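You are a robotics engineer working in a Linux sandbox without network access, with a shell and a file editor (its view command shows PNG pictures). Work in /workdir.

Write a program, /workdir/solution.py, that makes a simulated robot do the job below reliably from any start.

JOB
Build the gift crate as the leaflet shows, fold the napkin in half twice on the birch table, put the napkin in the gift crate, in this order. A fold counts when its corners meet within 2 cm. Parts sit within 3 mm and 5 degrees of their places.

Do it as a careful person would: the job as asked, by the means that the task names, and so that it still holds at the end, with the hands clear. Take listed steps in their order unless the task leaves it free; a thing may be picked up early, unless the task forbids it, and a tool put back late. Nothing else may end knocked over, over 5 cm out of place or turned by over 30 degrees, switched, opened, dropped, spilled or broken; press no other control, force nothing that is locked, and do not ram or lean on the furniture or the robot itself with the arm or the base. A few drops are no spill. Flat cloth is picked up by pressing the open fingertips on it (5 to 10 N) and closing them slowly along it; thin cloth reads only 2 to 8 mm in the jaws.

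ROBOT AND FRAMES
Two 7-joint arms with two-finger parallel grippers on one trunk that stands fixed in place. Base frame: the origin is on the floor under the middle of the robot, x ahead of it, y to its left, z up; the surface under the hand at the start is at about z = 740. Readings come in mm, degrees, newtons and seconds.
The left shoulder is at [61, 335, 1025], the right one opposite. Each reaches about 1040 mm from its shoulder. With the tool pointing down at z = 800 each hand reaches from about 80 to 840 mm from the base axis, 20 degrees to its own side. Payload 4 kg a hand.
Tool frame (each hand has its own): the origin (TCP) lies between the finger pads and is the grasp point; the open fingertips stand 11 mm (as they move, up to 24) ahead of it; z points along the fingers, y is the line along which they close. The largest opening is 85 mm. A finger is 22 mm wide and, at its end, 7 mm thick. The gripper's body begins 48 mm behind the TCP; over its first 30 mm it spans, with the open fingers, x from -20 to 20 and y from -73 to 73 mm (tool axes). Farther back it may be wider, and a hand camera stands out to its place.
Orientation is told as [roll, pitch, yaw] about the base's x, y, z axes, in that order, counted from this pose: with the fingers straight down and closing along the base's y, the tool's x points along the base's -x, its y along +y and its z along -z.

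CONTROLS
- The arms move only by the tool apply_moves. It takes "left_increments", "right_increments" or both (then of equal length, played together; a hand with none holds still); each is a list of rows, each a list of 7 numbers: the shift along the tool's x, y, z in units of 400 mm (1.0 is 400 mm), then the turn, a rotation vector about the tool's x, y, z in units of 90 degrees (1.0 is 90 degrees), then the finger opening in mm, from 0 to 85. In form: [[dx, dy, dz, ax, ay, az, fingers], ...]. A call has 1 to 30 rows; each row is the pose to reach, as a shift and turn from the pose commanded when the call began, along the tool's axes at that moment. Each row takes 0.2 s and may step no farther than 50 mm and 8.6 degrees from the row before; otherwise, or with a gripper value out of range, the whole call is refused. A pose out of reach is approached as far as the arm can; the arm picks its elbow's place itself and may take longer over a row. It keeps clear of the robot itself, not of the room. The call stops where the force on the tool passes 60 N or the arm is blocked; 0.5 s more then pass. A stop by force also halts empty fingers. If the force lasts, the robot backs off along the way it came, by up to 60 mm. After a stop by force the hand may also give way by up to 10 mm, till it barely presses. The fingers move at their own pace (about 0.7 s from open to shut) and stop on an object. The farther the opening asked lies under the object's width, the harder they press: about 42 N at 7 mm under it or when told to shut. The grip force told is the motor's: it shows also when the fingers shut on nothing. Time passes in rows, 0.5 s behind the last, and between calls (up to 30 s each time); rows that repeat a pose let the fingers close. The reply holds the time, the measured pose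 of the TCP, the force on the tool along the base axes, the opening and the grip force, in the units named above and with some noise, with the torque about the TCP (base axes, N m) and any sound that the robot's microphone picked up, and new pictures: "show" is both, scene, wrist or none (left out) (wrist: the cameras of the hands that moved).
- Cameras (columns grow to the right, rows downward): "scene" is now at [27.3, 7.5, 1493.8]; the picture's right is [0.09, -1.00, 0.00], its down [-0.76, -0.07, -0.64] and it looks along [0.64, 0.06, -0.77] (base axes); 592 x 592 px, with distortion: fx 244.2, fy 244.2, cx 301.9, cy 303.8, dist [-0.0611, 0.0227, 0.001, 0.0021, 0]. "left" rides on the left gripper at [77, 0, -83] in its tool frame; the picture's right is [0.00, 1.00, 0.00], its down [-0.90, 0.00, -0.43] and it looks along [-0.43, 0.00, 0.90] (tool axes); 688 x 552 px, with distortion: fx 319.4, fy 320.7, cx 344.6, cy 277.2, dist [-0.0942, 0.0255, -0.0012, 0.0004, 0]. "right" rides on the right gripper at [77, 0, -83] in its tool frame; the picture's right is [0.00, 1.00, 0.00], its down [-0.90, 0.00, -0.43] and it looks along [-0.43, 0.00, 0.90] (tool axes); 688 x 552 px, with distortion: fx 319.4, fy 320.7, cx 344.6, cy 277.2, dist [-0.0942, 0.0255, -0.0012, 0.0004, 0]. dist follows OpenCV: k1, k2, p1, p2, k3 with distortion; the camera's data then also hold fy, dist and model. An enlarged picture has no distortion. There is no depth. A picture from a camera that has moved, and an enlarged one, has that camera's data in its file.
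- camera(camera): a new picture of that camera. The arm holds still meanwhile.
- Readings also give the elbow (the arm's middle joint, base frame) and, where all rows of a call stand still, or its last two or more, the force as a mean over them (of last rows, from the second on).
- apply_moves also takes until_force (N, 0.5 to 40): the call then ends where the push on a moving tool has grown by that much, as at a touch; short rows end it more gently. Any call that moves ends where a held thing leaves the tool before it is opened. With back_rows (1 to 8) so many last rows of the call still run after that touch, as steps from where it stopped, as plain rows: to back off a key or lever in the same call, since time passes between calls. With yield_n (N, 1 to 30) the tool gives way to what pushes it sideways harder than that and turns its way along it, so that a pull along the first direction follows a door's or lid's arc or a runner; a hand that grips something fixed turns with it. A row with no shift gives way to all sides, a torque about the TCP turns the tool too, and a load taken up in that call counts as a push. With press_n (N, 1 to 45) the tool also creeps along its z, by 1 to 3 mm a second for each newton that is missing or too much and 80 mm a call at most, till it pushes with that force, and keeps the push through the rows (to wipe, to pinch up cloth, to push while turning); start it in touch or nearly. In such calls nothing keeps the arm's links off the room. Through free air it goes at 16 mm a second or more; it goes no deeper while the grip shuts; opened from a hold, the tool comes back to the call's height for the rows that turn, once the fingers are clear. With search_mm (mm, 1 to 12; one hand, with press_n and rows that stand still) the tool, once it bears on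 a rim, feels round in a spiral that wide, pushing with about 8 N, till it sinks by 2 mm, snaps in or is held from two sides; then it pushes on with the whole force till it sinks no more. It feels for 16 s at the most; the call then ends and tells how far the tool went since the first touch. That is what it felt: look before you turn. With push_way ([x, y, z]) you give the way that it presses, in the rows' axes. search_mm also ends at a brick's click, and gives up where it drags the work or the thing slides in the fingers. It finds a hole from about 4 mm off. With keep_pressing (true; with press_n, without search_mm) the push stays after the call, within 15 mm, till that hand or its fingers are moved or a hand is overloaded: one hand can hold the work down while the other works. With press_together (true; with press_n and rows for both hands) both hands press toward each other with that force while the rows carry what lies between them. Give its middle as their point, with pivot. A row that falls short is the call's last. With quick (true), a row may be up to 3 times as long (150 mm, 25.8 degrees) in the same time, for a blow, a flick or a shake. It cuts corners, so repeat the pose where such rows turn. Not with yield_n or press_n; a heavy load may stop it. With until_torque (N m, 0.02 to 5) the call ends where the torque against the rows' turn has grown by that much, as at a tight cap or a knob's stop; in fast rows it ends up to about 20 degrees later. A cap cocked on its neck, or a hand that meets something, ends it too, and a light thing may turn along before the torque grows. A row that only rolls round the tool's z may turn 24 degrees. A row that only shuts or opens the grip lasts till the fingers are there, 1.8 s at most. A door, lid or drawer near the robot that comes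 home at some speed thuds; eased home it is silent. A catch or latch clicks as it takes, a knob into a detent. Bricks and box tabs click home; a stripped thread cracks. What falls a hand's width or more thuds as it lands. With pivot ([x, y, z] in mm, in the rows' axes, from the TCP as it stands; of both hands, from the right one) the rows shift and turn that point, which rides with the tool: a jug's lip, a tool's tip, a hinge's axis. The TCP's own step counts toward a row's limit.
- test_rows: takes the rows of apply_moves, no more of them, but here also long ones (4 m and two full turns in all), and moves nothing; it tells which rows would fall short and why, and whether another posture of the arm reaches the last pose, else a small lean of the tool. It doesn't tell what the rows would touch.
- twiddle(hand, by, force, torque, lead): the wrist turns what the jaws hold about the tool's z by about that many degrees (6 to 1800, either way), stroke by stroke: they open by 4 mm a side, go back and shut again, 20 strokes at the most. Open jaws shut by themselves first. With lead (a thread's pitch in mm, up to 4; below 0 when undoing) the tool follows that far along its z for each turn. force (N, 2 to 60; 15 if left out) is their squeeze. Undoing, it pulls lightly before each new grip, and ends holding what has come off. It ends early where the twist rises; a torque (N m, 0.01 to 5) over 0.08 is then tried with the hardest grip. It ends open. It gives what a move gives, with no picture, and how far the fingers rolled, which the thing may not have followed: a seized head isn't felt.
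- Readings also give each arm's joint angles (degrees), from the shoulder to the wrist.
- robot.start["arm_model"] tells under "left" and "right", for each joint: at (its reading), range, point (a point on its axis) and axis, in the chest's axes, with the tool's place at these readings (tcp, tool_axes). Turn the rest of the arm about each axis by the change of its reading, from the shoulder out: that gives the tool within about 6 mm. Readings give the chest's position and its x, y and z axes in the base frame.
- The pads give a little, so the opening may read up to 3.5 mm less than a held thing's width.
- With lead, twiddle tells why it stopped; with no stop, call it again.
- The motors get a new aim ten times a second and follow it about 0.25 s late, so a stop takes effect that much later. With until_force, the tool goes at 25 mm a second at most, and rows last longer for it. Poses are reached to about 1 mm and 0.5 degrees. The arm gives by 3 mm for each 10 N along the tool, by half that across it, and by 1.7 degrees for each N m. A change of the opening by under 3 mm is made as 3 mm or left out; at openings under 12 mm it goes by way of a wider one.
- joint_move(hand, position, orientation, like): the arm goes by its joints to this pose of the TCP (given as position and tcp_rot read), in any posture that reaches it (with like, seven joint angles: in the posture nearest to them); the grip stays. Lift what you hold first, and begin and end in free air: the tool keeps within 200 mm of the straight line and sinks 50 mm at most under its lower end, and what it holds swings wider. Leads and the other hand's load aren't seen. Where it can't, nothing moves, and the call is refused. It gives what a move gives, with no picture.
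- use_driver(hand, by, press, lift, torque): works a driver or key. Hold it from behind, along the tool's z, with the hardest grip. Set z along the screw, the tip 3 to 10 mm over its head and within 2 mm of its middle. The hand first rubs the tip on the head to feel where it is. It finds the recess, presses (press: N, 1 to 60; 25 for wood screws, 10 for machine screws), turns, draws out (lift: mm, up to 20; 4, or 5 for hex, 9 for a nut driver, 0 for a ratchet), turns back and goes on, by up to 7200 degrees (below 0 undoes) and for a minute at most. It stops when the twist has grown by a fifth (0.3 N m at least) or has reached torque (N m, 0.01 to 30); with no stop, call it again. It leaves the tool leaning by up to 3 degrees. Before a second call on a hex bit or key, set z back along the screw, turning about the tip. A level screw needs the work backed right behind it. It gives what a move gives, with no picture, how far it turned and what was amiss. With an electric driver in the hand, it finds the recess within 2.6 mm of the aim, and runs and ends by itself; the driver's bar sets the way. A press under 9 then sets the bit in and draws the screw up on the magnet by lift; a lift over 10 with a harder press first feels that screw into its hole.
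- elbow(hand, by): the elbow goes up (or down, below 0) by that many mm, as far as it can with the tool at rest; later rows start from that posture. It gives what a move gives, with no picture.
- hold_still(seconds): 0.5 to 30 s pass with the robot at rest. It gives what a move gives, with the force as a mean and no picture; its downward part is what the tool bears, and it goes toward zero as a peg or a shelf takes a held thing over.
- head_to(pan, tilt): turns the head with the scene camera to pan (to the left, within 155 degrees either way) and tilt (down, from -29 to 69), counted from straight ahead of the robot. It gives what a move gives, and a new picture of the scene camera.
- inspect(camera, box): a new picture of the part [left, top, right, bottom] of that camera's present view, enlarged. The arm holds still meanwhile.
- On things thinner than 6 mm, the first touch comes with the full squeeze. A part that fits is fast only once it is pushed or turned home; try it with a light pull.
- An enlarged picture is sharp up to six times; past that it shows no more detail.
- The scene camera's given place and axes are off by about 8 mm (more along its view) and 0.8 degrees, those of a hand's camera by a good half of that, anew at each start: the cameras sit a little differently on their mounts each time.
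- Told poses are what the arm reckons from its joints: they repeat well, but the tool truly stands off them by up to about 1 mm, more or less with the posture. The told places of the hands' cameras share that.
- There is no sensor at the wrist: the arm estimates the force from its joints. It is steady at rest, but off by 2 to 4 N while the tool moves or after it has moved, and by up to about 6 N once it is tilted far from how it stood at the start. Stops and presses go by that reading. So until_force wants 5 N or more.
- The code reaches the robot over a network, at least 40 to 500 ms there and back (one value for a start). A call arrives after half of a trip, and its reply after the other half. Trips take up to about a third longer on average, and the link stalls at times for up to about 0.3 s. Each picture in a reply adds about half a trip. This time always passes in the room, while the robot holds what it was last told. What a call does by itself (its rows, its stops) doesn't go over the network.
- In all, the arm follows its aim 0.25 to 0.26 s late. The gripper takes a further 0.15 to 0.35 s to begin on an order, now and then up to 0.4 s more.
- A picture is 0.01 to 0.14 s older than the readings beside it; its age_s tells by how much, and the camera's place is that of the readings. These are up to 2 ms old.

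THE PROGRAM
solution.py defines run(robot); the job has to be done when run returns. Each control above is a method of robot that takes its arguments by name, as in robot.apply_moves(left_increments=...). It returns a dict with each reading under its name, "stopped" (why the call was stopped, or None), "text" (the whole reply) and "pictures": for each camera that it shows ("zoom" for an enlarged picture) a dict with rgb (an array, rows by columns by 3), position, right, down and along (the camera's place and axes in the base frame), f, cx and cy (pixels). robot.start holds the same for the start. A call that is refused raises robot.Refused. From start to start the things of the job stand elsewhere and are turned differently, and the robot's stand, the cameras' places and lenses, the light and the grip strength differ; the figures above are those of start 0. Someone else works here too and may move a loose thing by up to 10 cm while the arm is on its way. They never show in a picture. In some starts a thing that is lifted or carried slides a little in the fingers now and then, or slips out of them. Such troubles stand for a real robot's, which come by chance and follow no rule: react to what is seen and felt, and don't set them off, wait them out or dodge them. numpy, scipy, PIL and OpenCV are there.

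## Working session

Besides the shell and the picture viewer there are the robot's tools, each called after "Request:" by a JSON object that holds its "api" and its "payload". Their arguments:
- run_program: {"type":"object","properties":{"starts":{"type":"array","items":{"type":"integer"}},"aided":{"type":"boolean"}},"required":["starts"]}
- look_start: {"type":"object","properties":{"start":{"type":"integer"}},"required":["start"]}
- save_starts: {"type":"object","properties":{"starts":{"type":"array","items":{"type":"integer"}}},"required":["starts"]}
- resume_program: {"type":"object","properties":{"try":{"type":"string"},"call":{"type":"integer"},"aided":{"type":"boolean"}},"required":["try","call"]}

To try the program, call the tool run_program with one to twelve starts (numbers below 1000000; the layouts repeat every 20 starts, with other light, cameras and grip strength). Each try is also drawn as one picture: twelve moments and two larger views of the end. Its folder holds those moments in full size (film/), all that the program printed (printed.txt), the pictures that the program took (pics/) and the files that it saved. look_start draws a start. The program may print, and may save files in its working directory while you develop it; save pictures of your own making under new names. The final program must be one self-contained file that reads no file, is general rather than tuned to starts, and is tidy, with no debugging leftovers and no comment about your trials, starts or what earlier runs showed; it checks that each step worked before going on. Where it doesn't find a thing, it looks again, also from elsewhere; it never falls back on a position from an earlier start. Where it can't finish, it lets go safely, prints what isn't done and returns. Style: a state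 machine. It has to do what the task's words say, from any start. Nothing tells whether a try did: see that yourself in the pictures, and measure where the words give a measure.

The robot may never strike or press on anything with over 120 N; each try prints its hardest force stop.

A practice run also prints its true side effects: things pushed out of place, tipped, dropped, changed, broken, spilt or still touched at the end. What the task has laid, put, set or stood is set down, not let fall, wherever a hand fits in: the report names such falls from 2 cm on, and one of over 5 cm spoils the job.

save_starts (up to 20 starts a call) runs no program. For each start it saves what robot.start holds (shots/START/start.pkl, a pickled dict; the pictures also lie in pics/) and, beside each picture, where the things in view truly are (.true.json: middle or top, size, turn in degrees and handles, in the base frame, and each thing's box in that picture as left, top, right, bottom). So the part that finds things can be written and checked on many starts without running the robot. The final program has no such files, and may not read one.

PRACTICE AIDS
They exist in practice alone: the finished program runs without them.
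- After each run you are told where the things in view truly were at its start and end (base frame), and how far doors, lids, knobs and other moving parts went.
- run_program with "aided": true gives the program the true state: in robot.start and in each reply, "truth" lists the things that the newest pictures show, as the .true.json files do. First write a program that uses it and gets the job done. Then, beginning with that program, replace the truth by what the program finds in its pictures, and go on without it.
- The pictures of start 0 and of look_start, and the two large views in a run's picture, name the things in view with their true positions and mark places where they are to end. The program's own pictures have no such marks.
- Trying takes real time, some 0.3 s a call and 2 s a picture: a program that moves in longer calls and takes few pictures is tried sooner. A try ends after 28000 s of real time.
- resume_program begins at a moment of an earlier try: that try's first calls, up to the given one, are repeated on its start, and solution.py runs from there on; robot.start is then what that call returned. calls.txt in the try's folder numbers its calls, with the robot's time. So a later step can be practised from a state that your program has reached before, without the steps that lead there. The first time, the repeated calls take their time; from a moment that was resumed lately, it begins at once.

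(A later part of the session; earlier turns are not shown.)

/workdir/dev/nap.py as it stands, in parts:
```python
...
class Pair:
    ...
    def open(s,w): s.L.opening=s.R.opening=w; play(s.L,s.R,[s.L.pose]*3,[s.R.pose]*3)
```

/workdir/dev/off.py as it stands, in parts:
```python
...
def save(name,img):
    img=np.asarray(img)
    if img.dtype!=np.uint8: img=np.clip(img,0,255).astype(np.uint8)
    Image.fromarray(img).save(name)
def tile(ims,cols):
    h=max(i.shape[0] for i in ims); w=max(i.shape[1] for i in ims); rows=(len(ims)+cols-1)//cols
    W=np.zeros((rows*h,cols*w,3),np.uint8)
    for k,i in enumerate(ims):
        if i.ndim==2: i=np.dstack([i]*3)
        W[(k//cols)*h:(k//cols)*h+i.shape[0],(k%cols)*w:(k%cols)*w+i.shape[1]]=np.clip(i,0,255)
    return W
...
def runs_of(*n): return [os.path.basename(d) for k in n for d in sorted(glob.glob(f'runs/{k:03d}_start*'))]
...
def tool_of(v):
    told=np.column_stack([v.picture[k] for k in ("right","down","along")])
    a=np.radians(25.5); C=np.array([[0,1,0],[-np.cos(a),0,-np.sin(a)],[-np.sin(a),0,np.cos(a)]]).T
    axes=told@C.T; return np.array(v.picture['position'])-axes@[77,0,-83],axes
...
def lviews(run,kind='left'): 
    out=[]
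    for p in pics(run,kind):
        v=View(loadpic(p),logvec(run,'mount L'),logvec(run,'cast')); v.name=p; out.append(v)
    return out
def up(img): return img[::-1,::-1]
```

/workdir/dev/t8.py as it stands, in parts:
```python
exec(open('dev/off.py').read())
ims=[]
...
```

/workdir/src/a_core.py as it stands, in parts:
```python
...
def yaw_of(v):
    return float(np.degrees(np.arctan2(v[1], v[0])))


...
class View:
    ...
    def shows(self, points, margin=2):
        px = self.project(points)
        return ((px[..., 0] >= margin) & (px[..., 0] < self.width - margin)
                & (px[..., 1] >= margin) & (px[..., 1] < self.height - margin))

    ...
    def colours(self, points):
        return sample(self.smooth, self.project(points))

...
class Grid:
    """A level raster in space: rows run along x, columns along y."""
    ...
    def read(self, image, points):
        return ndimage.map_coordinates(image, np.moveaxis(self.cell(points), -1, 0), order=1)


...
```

Request:
{"api": "run_program", "payload": {"starts": [121,123,126,128,132,135,137,138], "aided": true}}

```text
start 121: the program ran to its end; ended at 381 s after 182 calls; force stops 0; side effects: gift napkin is still touched; picture: runs/053_start121/film.png
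truly, at the start (base frame, mm): gift crate middle [400.0, -20.0, 770.0], turned -73.0 degrees; purple slat middle [218.0, -189.0, 744.0], turned -89.0 degrees; purple slat middle [284.0, -320.0, 752.0], turned -90.0 degrees; orange slat middle [461.0, -318.0, 752.0], turned -90.0 degrees; orange slat middle [497.0, -320.0, 752.0], turned -90.0 degrees; purple slat middle [319.0, -322.0, 752.0], turned -90.0 degrees; purple slat middle [355.0, -318.0, 752.0], turned -90.0 degrees; orange slat middle [636.0, -317.0, 744.0], turned -90.0 degrees; orange slat middle [568.0, -318.0, 752.0], turned -90.0 degrees; purple slat middle [390.0, -320.0, 752.0], turned -90.0 degrees; purple slat middle [426.0, -322.0, 752.0], turned -90.0 degrees; napkin middle [614.0, 462.0, 759.0], its own corners [[556.0, 567.0, 745.0], [519.0, 389.0, 756.0], [669.0, 353.0, 745.0], [712.0, 530.0, 745.0]], 30% lying open; birch table top [498.0, 100.0, 740.0], turned -90.0 degrees; gift crate top [400.0, -20.0, 751.0], turned -73.0 degrees; crate leaflet middle [669.0, 36.0, 873.0], turned -91.0 degrees; slat board middle [408.0, -320.0, 744.0], turned -90.0 degrees
truly, at the end (base frame, mm): gift crate middle [400.0, -20.0, 770.0], turned -73.0 degrees; purple slat middle [218.0, -189.0, 744.0], turned -89.0 degrees; purple slat middle [284.0, -320.0, 752.0], turned -90.0 degrees; orange slat middle [461.0, -318.0, 752.0], turned -90.0 degrees; orange slat middle [497.0, -320.0, 752.0], turned -90.0 degrees; purple slat middle [319.0, -322.0, 752.0], turned -90.0 degrees; purple slat middle [355.0, -318.0, 752.0], turned -90.0 degrees; orange slat middle [636.0, -317.0, 744.0], turned -90.0 degrees; orange slat middle [568.0, -318.0, 752.0], turned -90.0 degrees; purple slat middle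 [390.0, -320.0, 752.0], turned -90.0 degrees; purple slat middle [426.0, -322.0, 752.0], turned -90.0 degrees; napkin middle [347.0, 234.0, 755.0], its own corners [[318.0, 182.0, 742.0], [268.0, 313.0, 741.0], [377.0, 139.0, 760.0], [386.0, 144.0, 743.0]], 24% lying open; birch table top [498.0, 100.0, 740.0], turned -90.0 degrees; crate leaflet middle [669.0, 36.0, 873.0], turned -91.0 degrees; napkin tray middle [611.0, 461.0, 748.0], turned -102.0 degrees

start 123: the program ran to its end; ended at 478 s after 245 calls; force stops 0; side effects: gift napkin is still touched; picture: runs/053_start123/film.png
truly, at the start (base frame, mm): gift crate middle [391.0, -134.0, 770.0], turned -84.0 degrees; purple slat middle [248.0, -418.0, 752.0], turned -90.0 degrees; purple slat middle [284.0, -420.0, 752.0], turned -90.0 degrees; orange slat middle [461.0, -418.0, 752.0], turned -90.0 degrees; orange slat middle [497.0, -420.0, 752.0], turned -90.0 degrees; purple slat middle [319.0, -422.0, 752.0], turned -90.0 degrees; purple slat middle [355.0, -418.0, 752.0], turned -90.0 degrees; orange slat middle [532.0, -422.0, 752.0], turned -90.0 degrees; orange slat middle [685.0, -449.0, 744.0], turned -71.0 degrees; purple slat middle [390.0, -420.0, 752.0], turned -90.0 degrees; purple slat middle [426.0, -422.0, 752.0], turned -90.0 degrees; napkin middle [671.0, 365.0, 759.0], its own corners [[601.0, 463.0, 745.0], [585.0, 281.0, 756.0], [739.0, 264.0, 745.0], [760.0, 444.0, 745.0]], 30% lying open; birch table top [498.0, 0.0, 740.0], turned -90.0 degrees; gift crate top [391.0, -134.0, 751.0], turned -84.0 degrees; crate leaflet middle [649.0, -48.0, 873.0], turned -90.0 degrees; slat board middle [408.0, -420.0, 744.0], turned -90.0 degrees
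truly, at the end (base frame, mm): gift crate middle [391.0, -134.0, 770.0], turned -84.0 degrees; purple slat middle [284.0, -420.0, 752.0], turned -90.0 degrees; orange slat middle [461.0, -418.0, 752.0], turned -90.0 degrees; orange slat middle [497.0, -420.0, 752.0], turned -90.0 degrees; purple slat middle [319.0, -422.0, 752.0], turned -90.0 degrees; purple slat middle [355.0, -418.0, 752.0], turned -90.0 degrees; orange slat middle [532.0, -422.0, 752.0], turned -90.0 degrees; orange slat middle [685.0, -449.0, 744.0], turned -71.0 degrees; purple slat middle [390.0, -420.0, 752.0], turned -90.0 degrees; purple slat middle [426.0, -422.0, 752.0], turned -90.0 degrees; napkin middle [291.0, 283.0, 894.0], its own corners [[425.0, 272.0, 896.0], [364.0, 261.0, 866.0], [296.0, 287.0, 882.0], [234.0, 247.0, 840.0]], 15% lying open; birch table top [498.0, 0.0, 740.0], turned -90.0 degrees; gift crate top [391.0, -134.0, 751.0], turned -84.0 degrees; napkin tray middle [671.0, 364.0, 748.0], turned -94.0 degrees; crate leaflet middle [649.0, -48.0, 873.0], turned -90.0 degrees

start 126: the program ran to its end; ended at 272 s after 111 calls; force stops 0; side effects: none; picture: runs/053_start126/film.png
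truly, at the start (base frame, mm): gift crate middle [388.0, -170.0, 770.0], turned -110.0 degrees; purple slat middle [224.0, -502.0, 744.0], turned 88.0 degrees; purple slat middle [284.0, -470.0, 752.0], turned -90.0 degrees; orange slat middle [461.0, -468.0, 752.0], turned -90.0 degrees; orange slat middle [497.0, -470.0, 752.0], turned -90.0 degrees; purple slat middle [319.0, -472.0, 752.0], turned -90.0 degrees; purple slat middle [355.0, -468.0, 752.0], turned -90.0 degrees; orange slat middle [532.0, -472.0, 752.0], turned -90.0 degrees; orange slat middle [700.0, -472.0, 744.0], turned 117.0 degrees; purple slat middle [390.0, -470.0, 752.0], turned -90.0 degrees; purple slat middle [426.0, -472.0, 752.0], turned -90.0 degrees; napkin middle [656.0, 244.0, 759.0], its own corners [[577.0, 334.0, 745.0], [578.0, 152.0, 756.0], [732.0, 149.0, 745.0], [737.0, 330.0, 745.0]], 30% lying open; birch table top [498.0, -50.0, 740.0], turned -90.0 degrees; gift crate top [388.0, -170.0, 751.0], turned -110.0 degrees; crate leaflet middle [677.0, -93.0, 873.0], turned -89.0 degrees; slat board middle [408.0, -470.0, 744.0], turned -90.0 degrees
truly, at the end (base frame, mm): gift crate middle [388.0, -170.0, 770.0], turned -110.0 degrees; purple slat middle [224.0, -502.0, 744.0], turned 88.0 degrees; purple slat middle [284.0, -470.0, 752.0], turned -90.0 degrees; orange slat middle [461.0, -468.0, 752.0], turned -90.0 degrees; orange slat middle [497.0, -470.0, 752.0], turned -90.0 degrees; purple slat middle [319.0, -472.0, 752.0], turned -90.0 degrees; purple slat middle [355.0, -468.0, 752.0], turned -90.0 degrees; orange slat middle [532.0, -472.0, 752.0], turned -90.0 degrees; orange slat middle [700.0, -472.0, 744.0], turned 117.0 degrees; purple slat middle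 [390.0, -470.0, 752.0], turned -90.0 degrees; purple slat middle [426.0, -472.0, 752.0], turned -90.0 degrees; napkin middle [408.0, 252.0, 744.0], its own corners [[423.0, 432.0, 741.0], [413.0, 121.0, 749.0], [295.0, 89.0, 741.0], [283.0, 391.0, 741.0]], 67% lying open; birch table top [498.0, -50.0, 740.0], turned -90.0 degrees; gift crate top [388.0, -170.0, 751.0], turned -110.0 degrees; crate leaflet middle [677.0, -93.0, 873.0], turned -89.0 degrees

start 128: the program ran to its end; ended at 319 s after 160 calls; force stops 0; side effects: gift napkin is still touched; picture: runs/053_start128/film.png
truly, at the start (base frame, mm): gift crate middle [404.0, -46.0, 770.0], turned -92.0 degrees; purple slat middle [237.0, -272.0, 752.0], turned 94.0 degrees; purple slat middle [284.0, -320.0, 752.0], turned -90.0 degrees; orange slat middle [461.0, -318.0, 752.0], turned -90.0 degrees; orange slat middle [497.0, -320.0, 752.0], turned -90.0 degrees; purple slat middle [319.0, -322.0, 752.0], turned -90.0 degrees; purple slat middle [355.0, -318.0, 752.0], turned -90.0 degrees; orange slat middle [532.0, -322.0, 752.0], turned -90.0 degrees; orange slat middle [707.0, -320.0, 744.0], turned -62.0 degrees; purple slat middle [390.0, -320.0, 752.0], turned -90.0 degrees; purple slat middle [426.0, -322.0, 752.0], turned -90.0 degrees; napkin middle [657.0, 411.0, 759.0], its own corners [[565.0, 490.0, 745.0], [593.0, 310.0, 756.0], [746.0, 329.0, 745.0], [724.0, 509.0, 745.0]], 30% lying open; birch table top [498.0, 100.0, 740.0], turned -90.0 degrees; gift crate top [404.0, -46.0, 751.0], turned -92.0 degrees; slat board middle [408.0, -320.0, 744.0], turned -90.0 degrees; crate leaflet middle [666.0, 60.0, 873.0], turned -91.0 degrees
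truly, at the end (base frame, mm): gift crate middle [404.0, -46.0, 770.0], turned -92.0 degrees; purple slat middle [284.0, -320.0, 752.0], turned -90.0 degrees; orange slat middle [461.0, -318.0, 752.0], turned -90.0 degrees; orange slat middle [497.0, -320.0, 752.0], turned -90.0 degrees; purple slat middle [319.0, -322.0, 752.0], turned -90.0 degrees; purple slat middle [355.0, -318.0, 752.0], turned -90.0 degrees; orange slat middle [532.0, -322.0, 752.0], turned -90.0 degrees; orange slat middle [707.0, -320.0, 744.0], turned -62.0 degrees; purple slat middle [390.0, -320.0, 752.0], turned -90.0 degrees; purple slat middle [426.0, -322.0, 752.0], turned -90.0 degrees; napkin middle [351.0, 314.0, 792.0], its own corners [[333.0, 245.0, 741.0], [428.0, 323.0, 790.0], [430.0, 396.0, 860.0], [409.0, 264.0, 742.0]], 26% lying open; birch table top [498.0, 100.0, 740.0], turned -90.0 degrees; gift crate top [404.0, -46.0, 751.0], turned -92.0 degrees; napkin tray middle [658.0, 410.0, 748.0], turned -81.0 degrees; crate leaflet middle [666.0, 60.0, 873.0], turned -91.0 degrees

start 132: the program ran to its end; ended at 451 s after 221 calls; force stops 0; side effects: none; picture: runs/053_start132/film.png
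truly, at the start (base frame, mm): gift crate middle [473.0, -202.0, 770.0], turned -87.0 degrees; purple slat middle [287.0, -407.0, 752.0], turned -96.0 degrees; purple slat middle [334.0, -470.0, 752.0], turned -90.0 degrees; orange slat middle [762.0, -470.0, 744.0], turned 105.0 degrees; orange slat middle [547.0, -470.0, 752.0], turned -90.0 degrees; purple slat middle [369.0, -472.0, 752.0], turned -90.0 degrees; purple slat middle [405.0, -468.0, 752.0], turned -90.0 degrees; orange slat middle [582.0, -472.0, 752.0], turned -90.0 degrees; orange slat middle [618.0, -468.0, 752.0], turned -90.0 degrees; purple slat middle [440.0, -470.0, 752.0], turned -90.0 degrees; purple slat middle [476.0, -472.0, 752.0], turned -90.0 degrees; napkin middle [662.0, 291.0, 759.0], its own corners [[573.0, 372.0, 745.0], [594.0, 192.0, 756.0], [748.0, 205.0, 745.0], [733.0, 386.0, 745.0]], 30% lying open; birch table top [548.0, -50.0, 740.0], turned -90.0 degrees; gift crate top [473.0, -202.0, 751.0], turned -87.0 degrees; slat board middle [458.0, -470.0, 744.0], turned -90.0 degrees; crate leaflet middle [723.0, -96.0, 873.0], turned -92.0 degrees
truly, at the end (base frame, mm): gift crate middle [473.0, -202.0, 770.0], turned -87.0 degrees; purple slat middle [287.0, -407.0, 752.0], turned -96.0 degrees; purple slat middle [334.0, -470.0, 752.0], turned -90.0 degrees; orange slat middle [762.0, -470.0, 744.0], turned 105.0 degrees; orange slat middle [547.0, -470.0, 752.0], turned -90.0 degrees; purple slat middle [369.0, -472.0, 752.0], turned -90.0 degrees; purple slat middle [405.0, -468.0, 752.0], turned -90.0 degrees; orange slat middle [582.0, -472.0, 752.0], turned -90.0 degrees; orange slat middle [618.0, -468.0, 752.0], turned -90.0 degrees; purple slat middle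 [440.0, -470.0, 752.0], turned -90.0 degrees; purple slat middle [476.0, -472.0, 752.0], turned -90.0 degrees; napkin middle [455.0, -179.0, 758.0], its own corners [[512.0, -36.0, 741.0], [536.0, -252.0, 752.0], [537.0, -285.0, 765.0], [473.0, -59.0, 758.0]], 39% lying open; birch table top [548.0, -50.0, 740.0], turned -90.0 degrees; gift crate top [473.0, -202.0, 751.0], turned -87.0 degrees; crate leaflet middle [723.0, -96.0, 873.0], turned -92.0 degrees; slat board middle [458.0, -470.0, 744.0], turned -90.0 degrees

start 135: the program ran to its end; ended at 421 s after 208 calls; force stops 0; side effects: none; picture: runs/053_start135/film.png
truly, at the start (base frame, mm): gift crate middle [433.0, -24.0, 770.0], turned -86.0 degrees; purple slat middle [302.0, -312.0, 752.0], turned -93.0 degrees; purple slat middle [337.0, -316.0, 752.0], turned -93.0 degrees; orange slat middle [515.0, -322.0, 752.0], turned -93.0 degrees; orange slat middle [550.0, -326.0, 752.0], turned -93.0 degrees; purple slat middle [373.0, -320.0, 752.0], turned -93.0 degrees; purple slat middle [408.0, -317.0, 752.0], turned -93.0 degrees; orange slat middle [585.0, -330.0, 752.0], turned -93.0 degrees; orange slat middle [655.0, -403.0, 749.0], turned -78.0 degrees; purple slat middle [444.0, -321.0, 752.0], turned -93.0 degrees; purple slat middle [479.0, -325.0, 752.0], turned -93.0 degrees; napkin middle [700.0, 444.0, 759.0], its own corners [[596.0, 504.0, 745.0], [657.0, 332.0, 756.0], [804.0, 380.0, 745.0], [748.0, 552.0, 745.0]], 30% lying open; birch table top [548.0, 100.0, 740.0], turned -90.0 degrees; gift crate top [433.0, -24.0, 751.0], turned -86.0 degrees; slat board middle [461.0, -322.0, 744.0], turned -93.0 degrees; crate leaflet middle [726.0, 45.0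, 873.0], turned -90.0 degrees
truly, at the end (base frame, mm): gift crate middle [433.0, -24.0, 770.0], turned -86.0 degrees; purple slat middle [302.0, -312.0, 752.0], turned -93.0 degrees; purple slat middle [337.0, -316.0, 752.0], turned -93.0 degrees; orange slat middle [515.0, -322.0, 752.0], turned -93.0 degrees; orange slat middle [550.0, -326.0, 752.0], turned -93.0 degrees; purple slat middle [373.0, -320.0, 752.0], turned -93.0 degrees; purple slat middle [408.0, -317.0, 752.0], turned -93.0 degrees; orange slat middle [585.0, -330.0, 752.0], turned -93.0 degrees; orange slat middle [655.0, -403.0, 749.0], turned -78.0 degrees; purple slat middle [444.0, -321.0, 752.0], turned -93.0 degrees; purple slat middle [479.0, -325.0, 752.0], turned -93.0 degrees; napkin middle [425.0, -13.0, 759.0], its own corners [[537.0, -1.0, 753.0], [493.0, -54.0, 767.0], [469.0, -86.0, 769.0], [410.0, 97.0, 741.0]], 30% lying open; birch table top [548.0, 100.0, 740.0], turned -90.0 degrees; gift crate top [433.0, -24.0, 751.0], turned -86.0 degrees; crate leaflet middle [726.0, 45.0, 873.0], turned -90.0 degrees; slat board middle [461.0, -322.0, 744.0], turned -93.0 degrees

start 137: the program ran to its end; ended at 286 s after 144 calls; force stops 0; side effects: gift napkin is still touched; picture: runs/053_start137/film.png
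truly, at the start (base frame, mm): gift crate middle [406.0, -103.0, 770.0], turned -93.0 degrees; purple slat middle [252.0, -412.0, 752.0], turned -90.0 degrees; purple slat middle [287.0, -414.0, 752.0], turned -90.0 degrees; orange slat middle [465.0, -413.0, 752.0], turned -90.0 degrees; orange slat middle [500.0, -415.0, 752.0], turned -90.0 degrees; purple slat middle [323.0, -416.0, 752.0], turned -90.0 degrees; purple slat middle [358.0, -412.0, 752.0], turned -90.0 degrees; orange slat middle [536.0, -417.0, 752.0], turned -90.0 degrees; orange slat middle [571.0, -413.0, 752.0], turned -90.0 degrees; purple slat middle [394.0, -414.0, 752.0], turned -90.0 degrees; purple slat middle [429.0, -417.0, 752.0], turned -90.0 degrees; napkin middle [630.0, 402.0, 759.0], its own corners [[590.0, 515.0, 745.0], [524.0, 346.0, 756.0], [666.0, 286.0, 745.0], [737.0, 453.0, 745.0]], 30% lying open; birch table top [498.0, 0.0, 740.0], turned -90.0 degrees; gift crate top [406.0, -103.0, 751.0], turned -93.0 degrees; slat board middle [412.0, -414.0, 744.0], turned -90.0 degrees; crate leaflet middle [646.0, -44.0, 873.0], turned -89.0 degrees
truly, at the end (base frame, mm): gift crate middle [406.0, -103.0, 770.0], turned -93.0 degrees; purple slat middle [252.0, -412.0, 752.0], turned -90.0 degrees; purple slat middle [287.0, -414.0, 752.0], turned -90.0 degrees; orange slat middle [465.0, -413.0, 752.0], turned -90.0 degrees; orange slat middle [500.0, -415.0, 752.0], turned -90.0 degrees; purple slat middle [323.0, -416.0, 752.0], turned -90.0 degrees; purple slat middle [358.0, -412.0, 752.0], turned -90.0 degrees; orange slat middle [536.0, -417.0, 752.0], turned -90.0 degrees; orange slat middle [571.0, -413.0, 752.0], turned -90.0 degrees; purple slat middle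 [394.0, -414.0, 752.0], turned -90.0 degrees; purple slat middle [429.0, -417.0, 752.0], turned -90.0 degrees; napkin middle [390.0, 315.0, 746.0], its own corners [[273.0, 461.0, 785.0], [266.0, 169.0, 749.0], [399.0, 183.0, 758.0], [430.0, 485.0, 742.0]], 66% lying open; birch table top [498.0, 0.0, 740.0], turned -90.0 degrees; gift crate top [406.0, -103.0, 751.0], turned -93.0 degrees; napkin tray middle [628.0, 401.0, 748.0], turned -111.0 degrees; crate leaflet middle [646.0, -44.0, 873.0], turned -89.0 degrees

start 138: the program ran to its end; ended at 434 s after 209 calls; force stops 0; side effects: gift napkin is still touched; picture: runs/053_start138/film.png
truly, at the start (base frame, mm): gift crate middle [508.0, -194.0, 770.0], turned -94.0 degrees; purple slat middle [347.0, -391.0, 752.0], turned 92.0 degrees; purple slat middle [384.0, -470.0, 752.0], turned -90.0 degrees; orange slat middle [561.0, -468.0, 752.0], turned -90.0 degrees; orange slat middle [597.0, -470.0, 752.0], turned -90.0 degrees; purple slat middle [419.0, -472.0, 752.0], turned -90.0 degrees; purple slat middle [455.0, -468.0, 752.0], turned -90.0 degrees; orange slat middle [632.0, -472.0, 752.0], turned -90.0 degrees; orange slat middle [668.0, -468.0, 752.0], turned -90.0 degrees; purple slat middle [490.0, -470.0, 752.0], turned -90.0 degrees; purple slat middle [526.0, -472.0, 752.0], turned -90.0 degrees; napkin middle [756.0, 280.0, 759.0], its own corners [[660.0, 352.0, 745.0], [700.0, 174.0, 756.0], [851.0, 204.0, 745.0], [817.0, 382.0, 745.0]], 30% lying open; birch table top [598.0, -50.0, 740.0], turned -90.0 degrees; gift crate top [508.0, -194.0, 751.0], turned -94.0 degrees; slat board middle [508.0, -470.0, 744.0], turned -90.0 degrees; crate leaflet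 middle [766.0, -102.0, 873.0], turned -94.0 degrees
truly, at the end (base frame, mm): gift crate middle [508.0, -194.0, 770.0], turned -94.0 degrees; purple slat middle [347.0, -391.0, 752.0], turned 92.0 degrees; purple slat middle [384.0, -470.0, 752.0], turned -90.0 degrees; orange slat middle [561.0, -468.0, 752.0], turned -90.0 degrees; orange slat middle [597.0, -470.0, 752.0], turned -90.0 degrees; purple slat middle [419.0, -472.0, 752.0], turned -90.0 degrees; purple slat middle [455.0, -468.0, 752.0], turned -90.0 degrees; orange slat middle [632.0, -472.0, 752.0], turned -90.0 degrees; orange slat middle [668.0, -468.0, 752.0], turned -90.0 degrees; purple slat middle [490.0, -470.0, 752.0], turned -90.0 degrees; purple slat middle [526.0, -472.0, 752.0], turned -90.0 degrees; napkin middle [477.0, 226.0, 789.0], its own corners [[542.0, 157.0, 741.0], [482.0, 220.0, 861.0], [491.0, 206.0, 860.0], [516.0, 101.0, 741.0]], 26% lying open; napkin tray middle [756.0, 279.0, 748.0], turned -77.0 degrees; crate leaflet middle [766.0, -102.0, 873.0], turned -94.0 degrees
```

```bash
cd /workdir; cat > dev/sh <<'F'
# usage: sh run# [regex of lines]; compact log
cd /workdir; for d in runs/$(printf %03d $1)_*; do echo "## $d"; grep -E "^(${2:-.})" $d/log.txt | sed 's/array//g; s/  */ /g; s/\.0\b//g; s/, /,/g; s/\. *\([], ]\)/\1/g; s/[()]//g; s/,74[0-4]\]/]/g; s/\],\[/|/g; s/\[\[/[/g; s/\]\]/]/g' | cut -c1-${3:-170}; tail -2 $d/printed.txt; done
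F
bash dev/sh 53 "LIFT|edges|taut|pinch|half|near|landed|FOLDED|up|IN|TROU|no true|- spread"
```

```text
## runs/053_start121
LIFT 15
edges 203 689.3377052552562 343.93692188514405
pinch [7.7] T[464,596|523,416,766|676,355,745|711,529,745] d03=256 d12=166 all=321
- spread
pinch [4.8,1.9] T[321,418|329,270|560,322|570,529,745] d03=273 d12=237 all=354
taut 240 [2.6,1.9]
pinch [1.6,1.6] T[415,422,746|419,227|279,217|300,529] d03=157 d12=140 all=325
taut 297 [1.6,1.6]
half laid T[433,501,745|427,190|228,185,895|226,498,888] d03=252 d12=252 all=405
near T[435,502,745|424,191|355,190,801|359,500,796] d03=92 d12=91 all=327
landed T[445,501,746|425,190|400,190|408,499] d03=37 d12=25 all=314 [412,492,745|402,203]
FOLDED 1 T[444,504|424,190|419,191,751|431,501,754] d03=17 d12=11 all=315
pinch [3.8,6.4] T[445,492|425,202|427,210|432,487,755] d03=18 d12=8 all=291
up T[446,489|402,180|426,231,799|434,483,755] d03=18 d12=81 all=312
taut 111 [1.9,1.6]
near T[323,199|200,293|376,244,788|406,204,745] d03=83 d12=189 all=224
INTERRUPTED stopped in row 23 left hand: the arm was blocked hand on the other arm; the commanded pose is now the measured one
TROUBLE stopped
## runs/053_start123
LIFT 28
edges 205 587.17228507912 302.17228507912
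pinch [4.8] T[505,505|592,307,752|747,267,745|759,444,745] d03=261 d12=160 all=339
- spread
pinch [8,6.4] T[366,447,754|333,189|539,188|617,389,745] d03=258 d12=206 all=347
taut 273 [2.4,2.8]
- spread
pinch [2,3.6] T[399,475,748|417,185,752|347,189,747|284,411] d03=132 d12=70 all=291
taut 246 [2,2.8]
pinch [1.6,2] T[276,451|288,166,762|433,215,745|432,446] d03=156 d12=154 all=315
taut 292 [1.6,1.6]
half laid T[230,448,892|231,156,913|435,135|434,450] d03=254 d12=268 all=403
near T[363,439,813|362,147,833|437,133|424,450] d03=95 d12=120 all=323
landed T[401,437|415,145,764|440,134|428,445] d03=28 d12=35 all=311 [402,435|415,145]
FOLDED 1 T[434,438,758|438,143|438,134|434,445] d03=18 d12=9 all=311
pinch [2,10] T[450,420,756|437,160|439,149|430,436] d03=30 d12=11 all=287
up T[450,415,756|432,172,801|405,120|431,432] d03=30 d12=84 all=313
taut 120 [2,10]
near T[423,201|383,247,789|287,261|260,187] d03=164 d12=108 all=164
landed T[431,201,752|394,208|290,259|260,188] d03=172 d12=116 all=172 [383,218,748|265,200,746]
FOLDED 2 T[427,197,752|390,191|289,266|258,191] d03=169 d12=126 all=169
pinch [2,8.8] T[426,216,753|378,183|290,260|257,207] d03=170 d12=117 all=170
INTERRUPTED an arm fell short
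TROUBLE stopped
## runs/053_start126
LIFT 15
edges 202 538.2612780692134 253.2612780692134
pinch [2.7] T[479,364|579,171,747|737,152,746|734,329,745] d03=257 d12=159 all=334
- spread
pinch [8.1,5.9] T[373,341,747|344,82,751|536,105|599,309,745] d03=228 d12=194 all=341
taut 262 [7.6,1.9]
pinch [0,0] T[423,433|411,122,749|309,96|303,393] d03=126 d12=106 all=356
INTERRUPTED the napkin has left the fingers
TROUBLE stopped
## runs/053_start128
LIFT 0
edges 207 687.1418361980787 335
pinch [3.2] T[462,519,746|590,330,753|754,331,745|724,510,745] d03=262 d12=164 all=347
- spread
pinch [2,2.9] T[334,483,751|334,202,749|545,248|578,437,766] d03=249 d12=216 all=339
taut 272 [2,2.9]
pinch [2,1.2] T[423,501,748|417,184|346,159|308,449] d03=126 d12=75 all=351
taut 283 [2,0.8]
half laid T[443,503|445,187|224,174,887|228,487,888] d03=261 d12=265 all=421
near T[447,504|438,188|365,183,777|365,497,781] d03=92 d12=82 all=333
landed T[464,504|442,189|404,189,747|419,498] d03=45 d12=38 all=321 [425,487|416,207,745]
FOLDED 1 T[462,505|440,188|420,187,752|444,498,754] d03=23 d12=23 all=321
pinch [10,4.4] T[467,491|439,202|427,202|449,483,755] d03=24 d12=12 all=292
up T[468,481|387,196|429,226,797|450,474,755] d03=24 d12=76 all=296
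taut 116 [10,2.3]
INTERRUPTED an arm fell short
TROUBLE stopped
## runs/053_start132
LIFT 15
edges 255 532.3127068580345 247.31270685803452
pinch [8.4] T[474,395|592,207,750|756,208,745|733,385,745] d03=259 d12=164 all=338
- spread
pinch [8.4,7.6] T[427,364,750|380,95,745|579,113|645,304,745] d03=226 d12=200 all=337
taut 256 [2.4,2.4]
pinch [1.5,2] T[477,422|488,114,754|379,67|330,379] d03=153 d12=120 all=368
taut 303 [1.5,2]
half laid T[485,410|477,101|280,86,894|265,379,881] d03=263 d12=250 all=413
near T[489,413|468,101|405,102,803|398,384,787] d03=106 d12=88 all=328
landed T[498,414|469,101|446,104|447,385] d03=59 d12=23 all=314 [466,402,745|447,115]
FOLDED 1 T[498,414|469,99|452,101,754|472,397,767] d03=40 d12=21 all=317
pinch [6.9,5.2] T[497,400|469,109|449,120|471,382,767] d03=40 d12=23 all=292
up T[499,392|469,133,782|443,135,804|473,374,767] d03=40 d12=34 all=270
taut 108 [2.8,2]
near T[478,108,746|478,159,775|453,157,797|448,150] d03=52 d12=33 all=75
landed T[474,97,747|476,135|450,127,747|451,153] d03=61 d12=28 all=61 [459,137,748|357,158,748]
FOLDED 2 T[479,106|475,140|456,110,754|454,162] d03=61 d12=37 all=61
pinch [9.7,2.4] T[486,117|474,148|459,128|452,159] d03=54 d12=25 all=54
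IN T[512,-36|536,-252,752|537,-285,765|473,-59,758] d03=48 d12=35 all=251
INTERRUPTED the arm fell short
TROUBLE stopped
## runs/053_start135
LIFT 0
edges 258 680.7991594202789 335
pinch [4.4] T[494,501|658,343,745|811,383,746|748,550,745] d03=259 d12=158 all=338
- spread
pinch [6,2.8] T[408,417|381,221|589,251|659,457,745] d03=254 d12=210 all=365
taut 231 [3.2,2.8]
pinch [1.6,1.2] T[492,412|469,213|367,177|328,485] d03=180 d12=108 all=310
taut 295 [1.6,1.2]
half laid T[491,505,745|484,190|281,193,881|274,486,883] d03=258 d12=247 all=400
near T[496,507,745|475,191|407,205,775|407,498,775] d03=94 d12=77 all=317
landed T[516,508,746|480,193|441,210|458,502] d03=58 d12=43 all=317 [473,497,745|454,205]
FOLDED 1 T[521,507|480,196|441,212|484,510,757] d03=39 d12=42 all=314
pinch [3.2,5.6] T[519,494|481,214|442,226,754|479,496,760] d03=43 d12=43 all=283
up T[515,487|481,231,800|443,240,822|490,487,758] d03=29 d12=45 all=269
taut 98 [3.2,2.8]
near T[477,241|471,294,791|433,303,813|437,266] d03=47 d12=45 all=104
landed T[479,236|459,276|431,267,758|437,266] d03=52 d12=33 all=60 [450,267,746|355,273,748]
FOLDED 2 T[478,236|459,281,745|432,257,757|435,264] d03=51 d12=38 all=53
pinch [4.8,6.4] T[488,239|458,277,747|428,265,771|436,270] d03=61 d12=40 all=72
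IN T[537,-1,753|493,-54,767|469,-86,769|410,97] d03=161 d12=40 all=194
INTERRUPTED the arm fell short
TROUBLE stopped
## runs/053_start137
LIFT 0
edges 202 592.9249007009412 307.9249007009412
pinch [4.4] T[518,574|532,369,754|674,284,745|738,454,745] d03=251 d12=166 all=329
- spread
pinch [2.4,2.8] T[393,504,759|343,240,751|528,262|611,403,745] d03=241 d12=187 all=314
taut 281 [2.4,2.8]
no true corner [338 150.92 741.72] [430 463 750]
- spread
pinch [2,4.8] T[385,470,750|388,172,754|338,168,787|281,404,745] d03=123 d12=60 all=308
taut 286 [2,2]
pinch [1.6,5.2] T[272,461|290,159,752|404,177,758|433,482] d03=162 d12=116 all=353
INTERRUPTED stopped in row 4 right hand: the held thing left the tool; the commanded pose is now the measured one
TROUBLE stopped
## runs/053_start138
LIFT 15
edges 305 539.1624188272172 254.16241882721715
pinch [2.7] T[557,364|693,196,752|858,209,745|816,382,745] d03=260 d12=166 all=339
- spread
pinch [5.9,4.3] T[500,356,746|447,95|638,108|692,300,767] d03=201 d12=191 all=321
taut 253 [2.3,3.9]
- spread
pinch [2,4.3] T[499,420|525,124,756|420,144,750|376,374] d03=131 d12=107 all=298
taut 228 [2,2.3]
pinch [1.6,4.3] T[371,409,749|397,107,756|532,163,761|516,384] d03=147 d12=146 all=303
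taut 297 [1.6,1.6]
half laid T[329,410,903|330,92,910|542,96|526,415] d03=255 d12=271 all=414
near T[455,409,812|470,91,818|542,96|524,415] d03=99 d12=106 all=337
landed T[501,412,753|520,94,758|544,96|525,413] d03=27 d12=29 all=319 [503,402,745|519,107]
FOLDED 1 T[533,414|535,96|545,96|525,415] d03=8 d12=10 all=320
pinch [2.3,2.3] T[544,398|534,113|543,113|532,401] d03=12 d12=9 all=288
up T[544,392|530,129,802|541,136,797|532,395] d03=13 d12=14 all=273
taut 122 [2.3,2.3]
INTERRUPTED stopped in row 21 left hand: the arm was blocked hand on the other arm; the commanded pose is now the measured one
TROUBLE stopped
```

```bash
cd /workdir; bash dev/sh 31 "- |pinch|hang|laid|survey|TROU" 150 | grep -A12 -E "^(##|- fold_once)" | grep -vE "free_corner|draw_out|get_to|^--" | awk '/^##/{p=0;print;next} /fold_once/{p=1} p' | head -60; for r in 32 33 34 35 36; do bash dev/sh $r "hang|laid|FOLD|shake" 130 | head -6; done
```

```text
## runs/031_start101
- fold_once
survey 67755 [373.39 346.61 741.9 ] T[248,522,746|244,206|441,186|428,502,745] d03=181 d12=198 all=388
pinch [4.8,2.5] T[265,520,746|263,203|420,189|420,501,754] d03=156 d12=158 all=366
hang T[420,509,770|402,195,785|419,192,871|420,501,940] d03=170 d12=88 all=343 [417.29,483.82,928.5 |402.69,206.94,927.7 ]
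hang T[425,508,775|415,195,789|420,197,872|420,503,944] d03=169 d12=83 all=345 [417.98,485.49,931.4 |401.93,205.57,930.8 ]
laid T[296,507,745|313,191|399,194|455,502,763] d03=160 d12=86 all=342
- fold_twice
survey 41247 [386.33 346.07 741.9 ] T[296,507,746|313,191|399,195|471,500] d03=175 d12=86 all=347
- recover
TROUBLE stopped
## runs/031_start105
## runs/031_start114
- fold_once
survey 70459 [469.28 260.89 742.01] T[347,440|331,124|528,106|531,422,745] d03=185 d12=198 all=380
pinch [4.8,4.8] T[370,445|346,127|508,110|515,424] d03=147 d12=163 all=362
hang T[535,433,784|489,125,767|497,101,795|528,418,781] d03=17 d12=38 all=334 [513.54,404.2 ,927.4 |490.95,112.72,927.8 ]
hang T[521,436,787|479,127,772|482,102,799|513,418,785] d03=20 d12=37 all=336 [513.65,408.17,931.5 |492.49,108.67,931.1 ]
laid T[407,440|392,122|419,98|405,417] d03=23 d12=36 all=342
- fold_twice
survey 44715 [484.25 257.92 742.01] T[407,439|392,122|419,98|405,417] d03=22 d12=36 all=341
pinch [3.2,4.4] T[408,420|393,147|422,118|411,403] d03=18 d12=41 all=302
hang T[392,268,781|418,259,792|448,256,766|400,268,793] d03=14 d12=40 all=59 [534.5 ,256.92,929.7 |431.83,267.58,926.56]
hang T[436,161,788|432,185,795|434,216,769|431,170,798] d03=14 d12=41 all=58 [423.2 ,311.08,929.9 |422.44,202.2 ,930]
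laid T[407,154|423,182|393,214|419,164] d03=16 d12=44 all=62
- put_in_crate
## runs/031_start117
- fold_once
survey 67666 [374.04 303.04 742.13] T[232,467,748|252,156,748|435,161,746|431,472] d03=199 d12=183 all=367
pinch [1.9,8.3] T[245,469,748|269,154,747|421,162|409,472] d03=164 d12=152 all=354
hang T[411,475,770|410,163,778|416,153,796|415,470,801] d03=32 d12=21 all=323 [403.48,442.1 ,928.5 |415,166.77,927]
hang T[389,474,774|405,162,783|412,153,802|397,469,803] d03=30 d12=22 all=323 [403.68,445.54,932|417.54,163.62,931.6 ]
laid T[293,468,747|310,151|328,145|324,466] d03=32 d12=19 all=325
- fold_twice
survey 41992 [386.41 299.54 742.13] T[293,468,747|310,151|328,145|324,466] d03=32 d12=19 all=325
- recover
TROUBLE stopped
## runs/032_start117
shake [0,25,0] 2 None [1.9,1.9] T[450,471,801|452,165,793|440,143,792|434,461,797] d03=19 d12=25 all=328
shake [0,45,0] 2 None [1.9,1.9] T[450,471,801|452,164,793|441,143,793|433,461,796] d03=20 d12=24 all=328
shake [0,12,0] 1 None [1.9,1.9] T[450,471,800|452,164,792|440,143,792|434,461,796] d03=19 d12=24 all=328
## runs/033_start114
## runs/034_start114
    raise Interrupted(hands[0].stopped)
<run_path>.Interrupted: stopped in row 3 (right hand): the held thing left the tool; the commanded pose is now the measured one
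## runs/035_start114
hang T[480,397,775|454,113,775|469,96,1028|463,412,1013] d03=239 d12=254 all=393 [ 473,405,1040| 473,107,1039]
FOLDED T[353,415|384,112|399,107|417,420] d03=64 d12=16 all=314
## runs/036_start114
```

```bash
cd /workdir; cat > dev/t9.py <<'F'
exec(open('dev/off.py').read())
ims=[[],[]]
for r in runs_of(int(sys.argv[1])):
    e=[float(x) for x in re.search(r'edges (.*)',open(f'runs/{r}/log.txt').read()).group(1).split()]
    V=[v for v in lviews(r) if abs(yaw_of(tool_of(v)[1][:,1])-180)%360<25 and v.position[2]>1050]
    V=[v for v in V if v.position[1]>50][1:]
    for k in range(2):
        g=Grid((e[0]-20,e[2]-260),(e[0]+440,e[2]+300),742,1.3)
        im=up(np.clip(V[k].colours(g.points)*V[k].shows(g.points)[...,None],0,255)).astype(np.uint8).copy()
        cv2.putText(im,r[4:]+' '+V[k].name[-12:-9],(4,14),0,0.5,(255,255,255)); ims[k].append(im)
save('v/a.png',tile(ims[0][:4]+ims[1][:4]+ims[0][4:]+ims[1][4:],4))
F
python3 dev/t9.py 53
```

```text
Traceback (most recent call last):
  File "/workdir/dev/t9.py", line 9, in <module>
    im=up(np.clip(V[k].colours(g.points)*V[k].shows(g.points)[...,None],0,255)).astype(np.uint8).copy()
                  ~^^^
IndexError: list index out of range
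```

View /workdir/v/a.png

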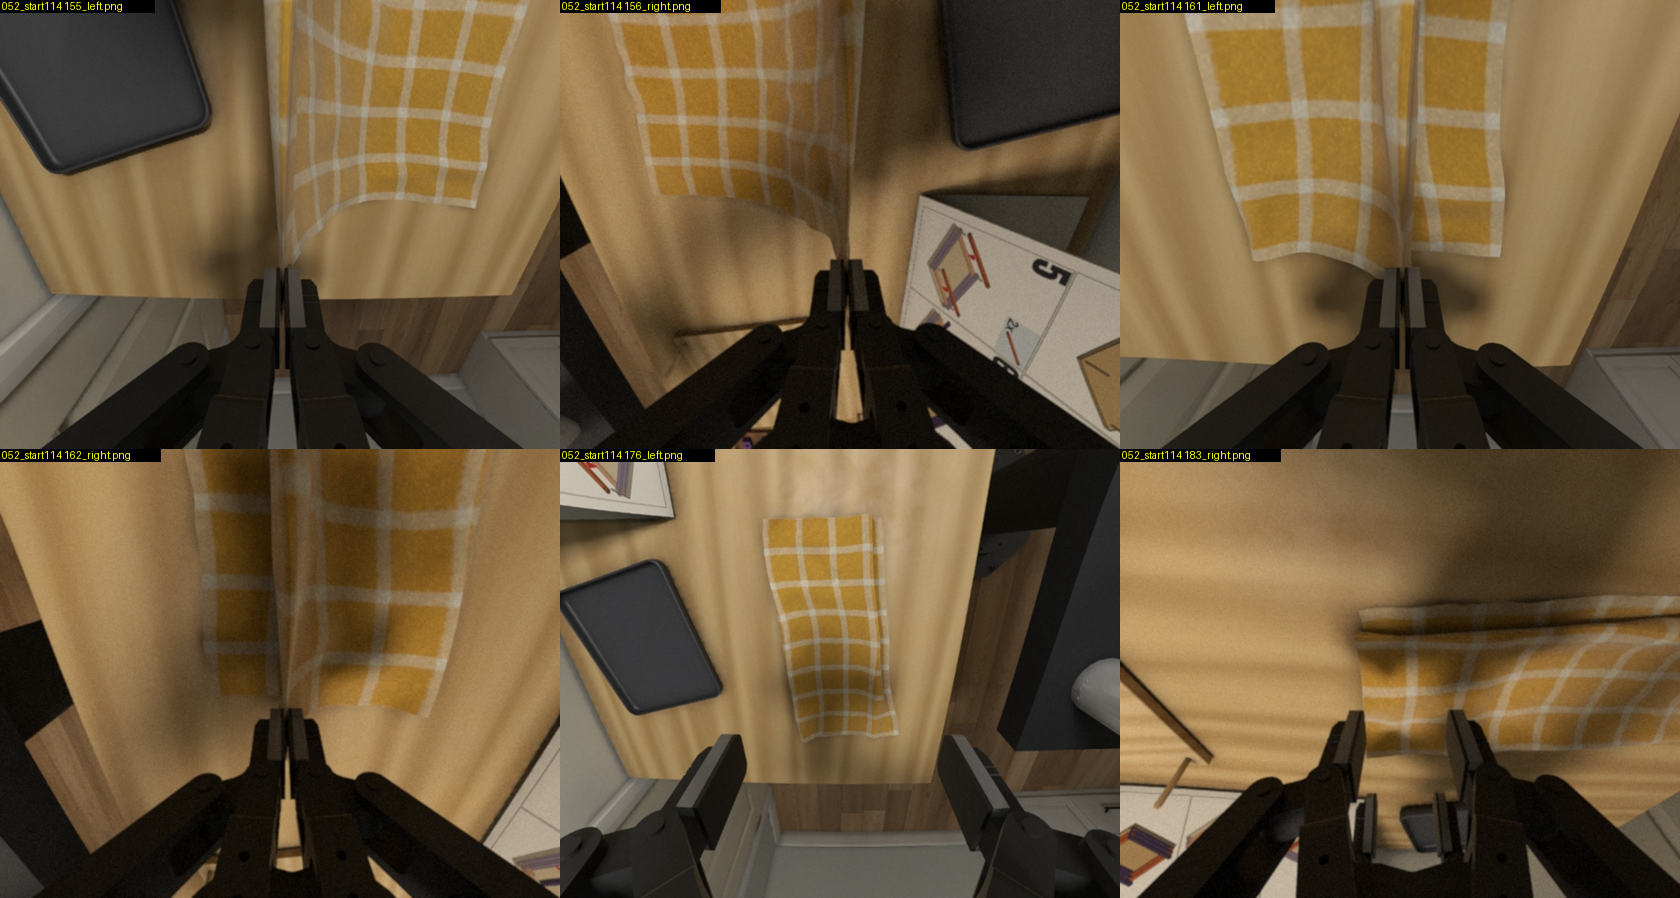

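```bash
cd /workdir; sed -i 's/^    V=\[v for v in lviews(r) if.*/    V=lviews(r)[8:]/; /V=\[v for v in V if/d' dev/t9.py; python3 dev/t9.py 53
```

```text
(no output)
```

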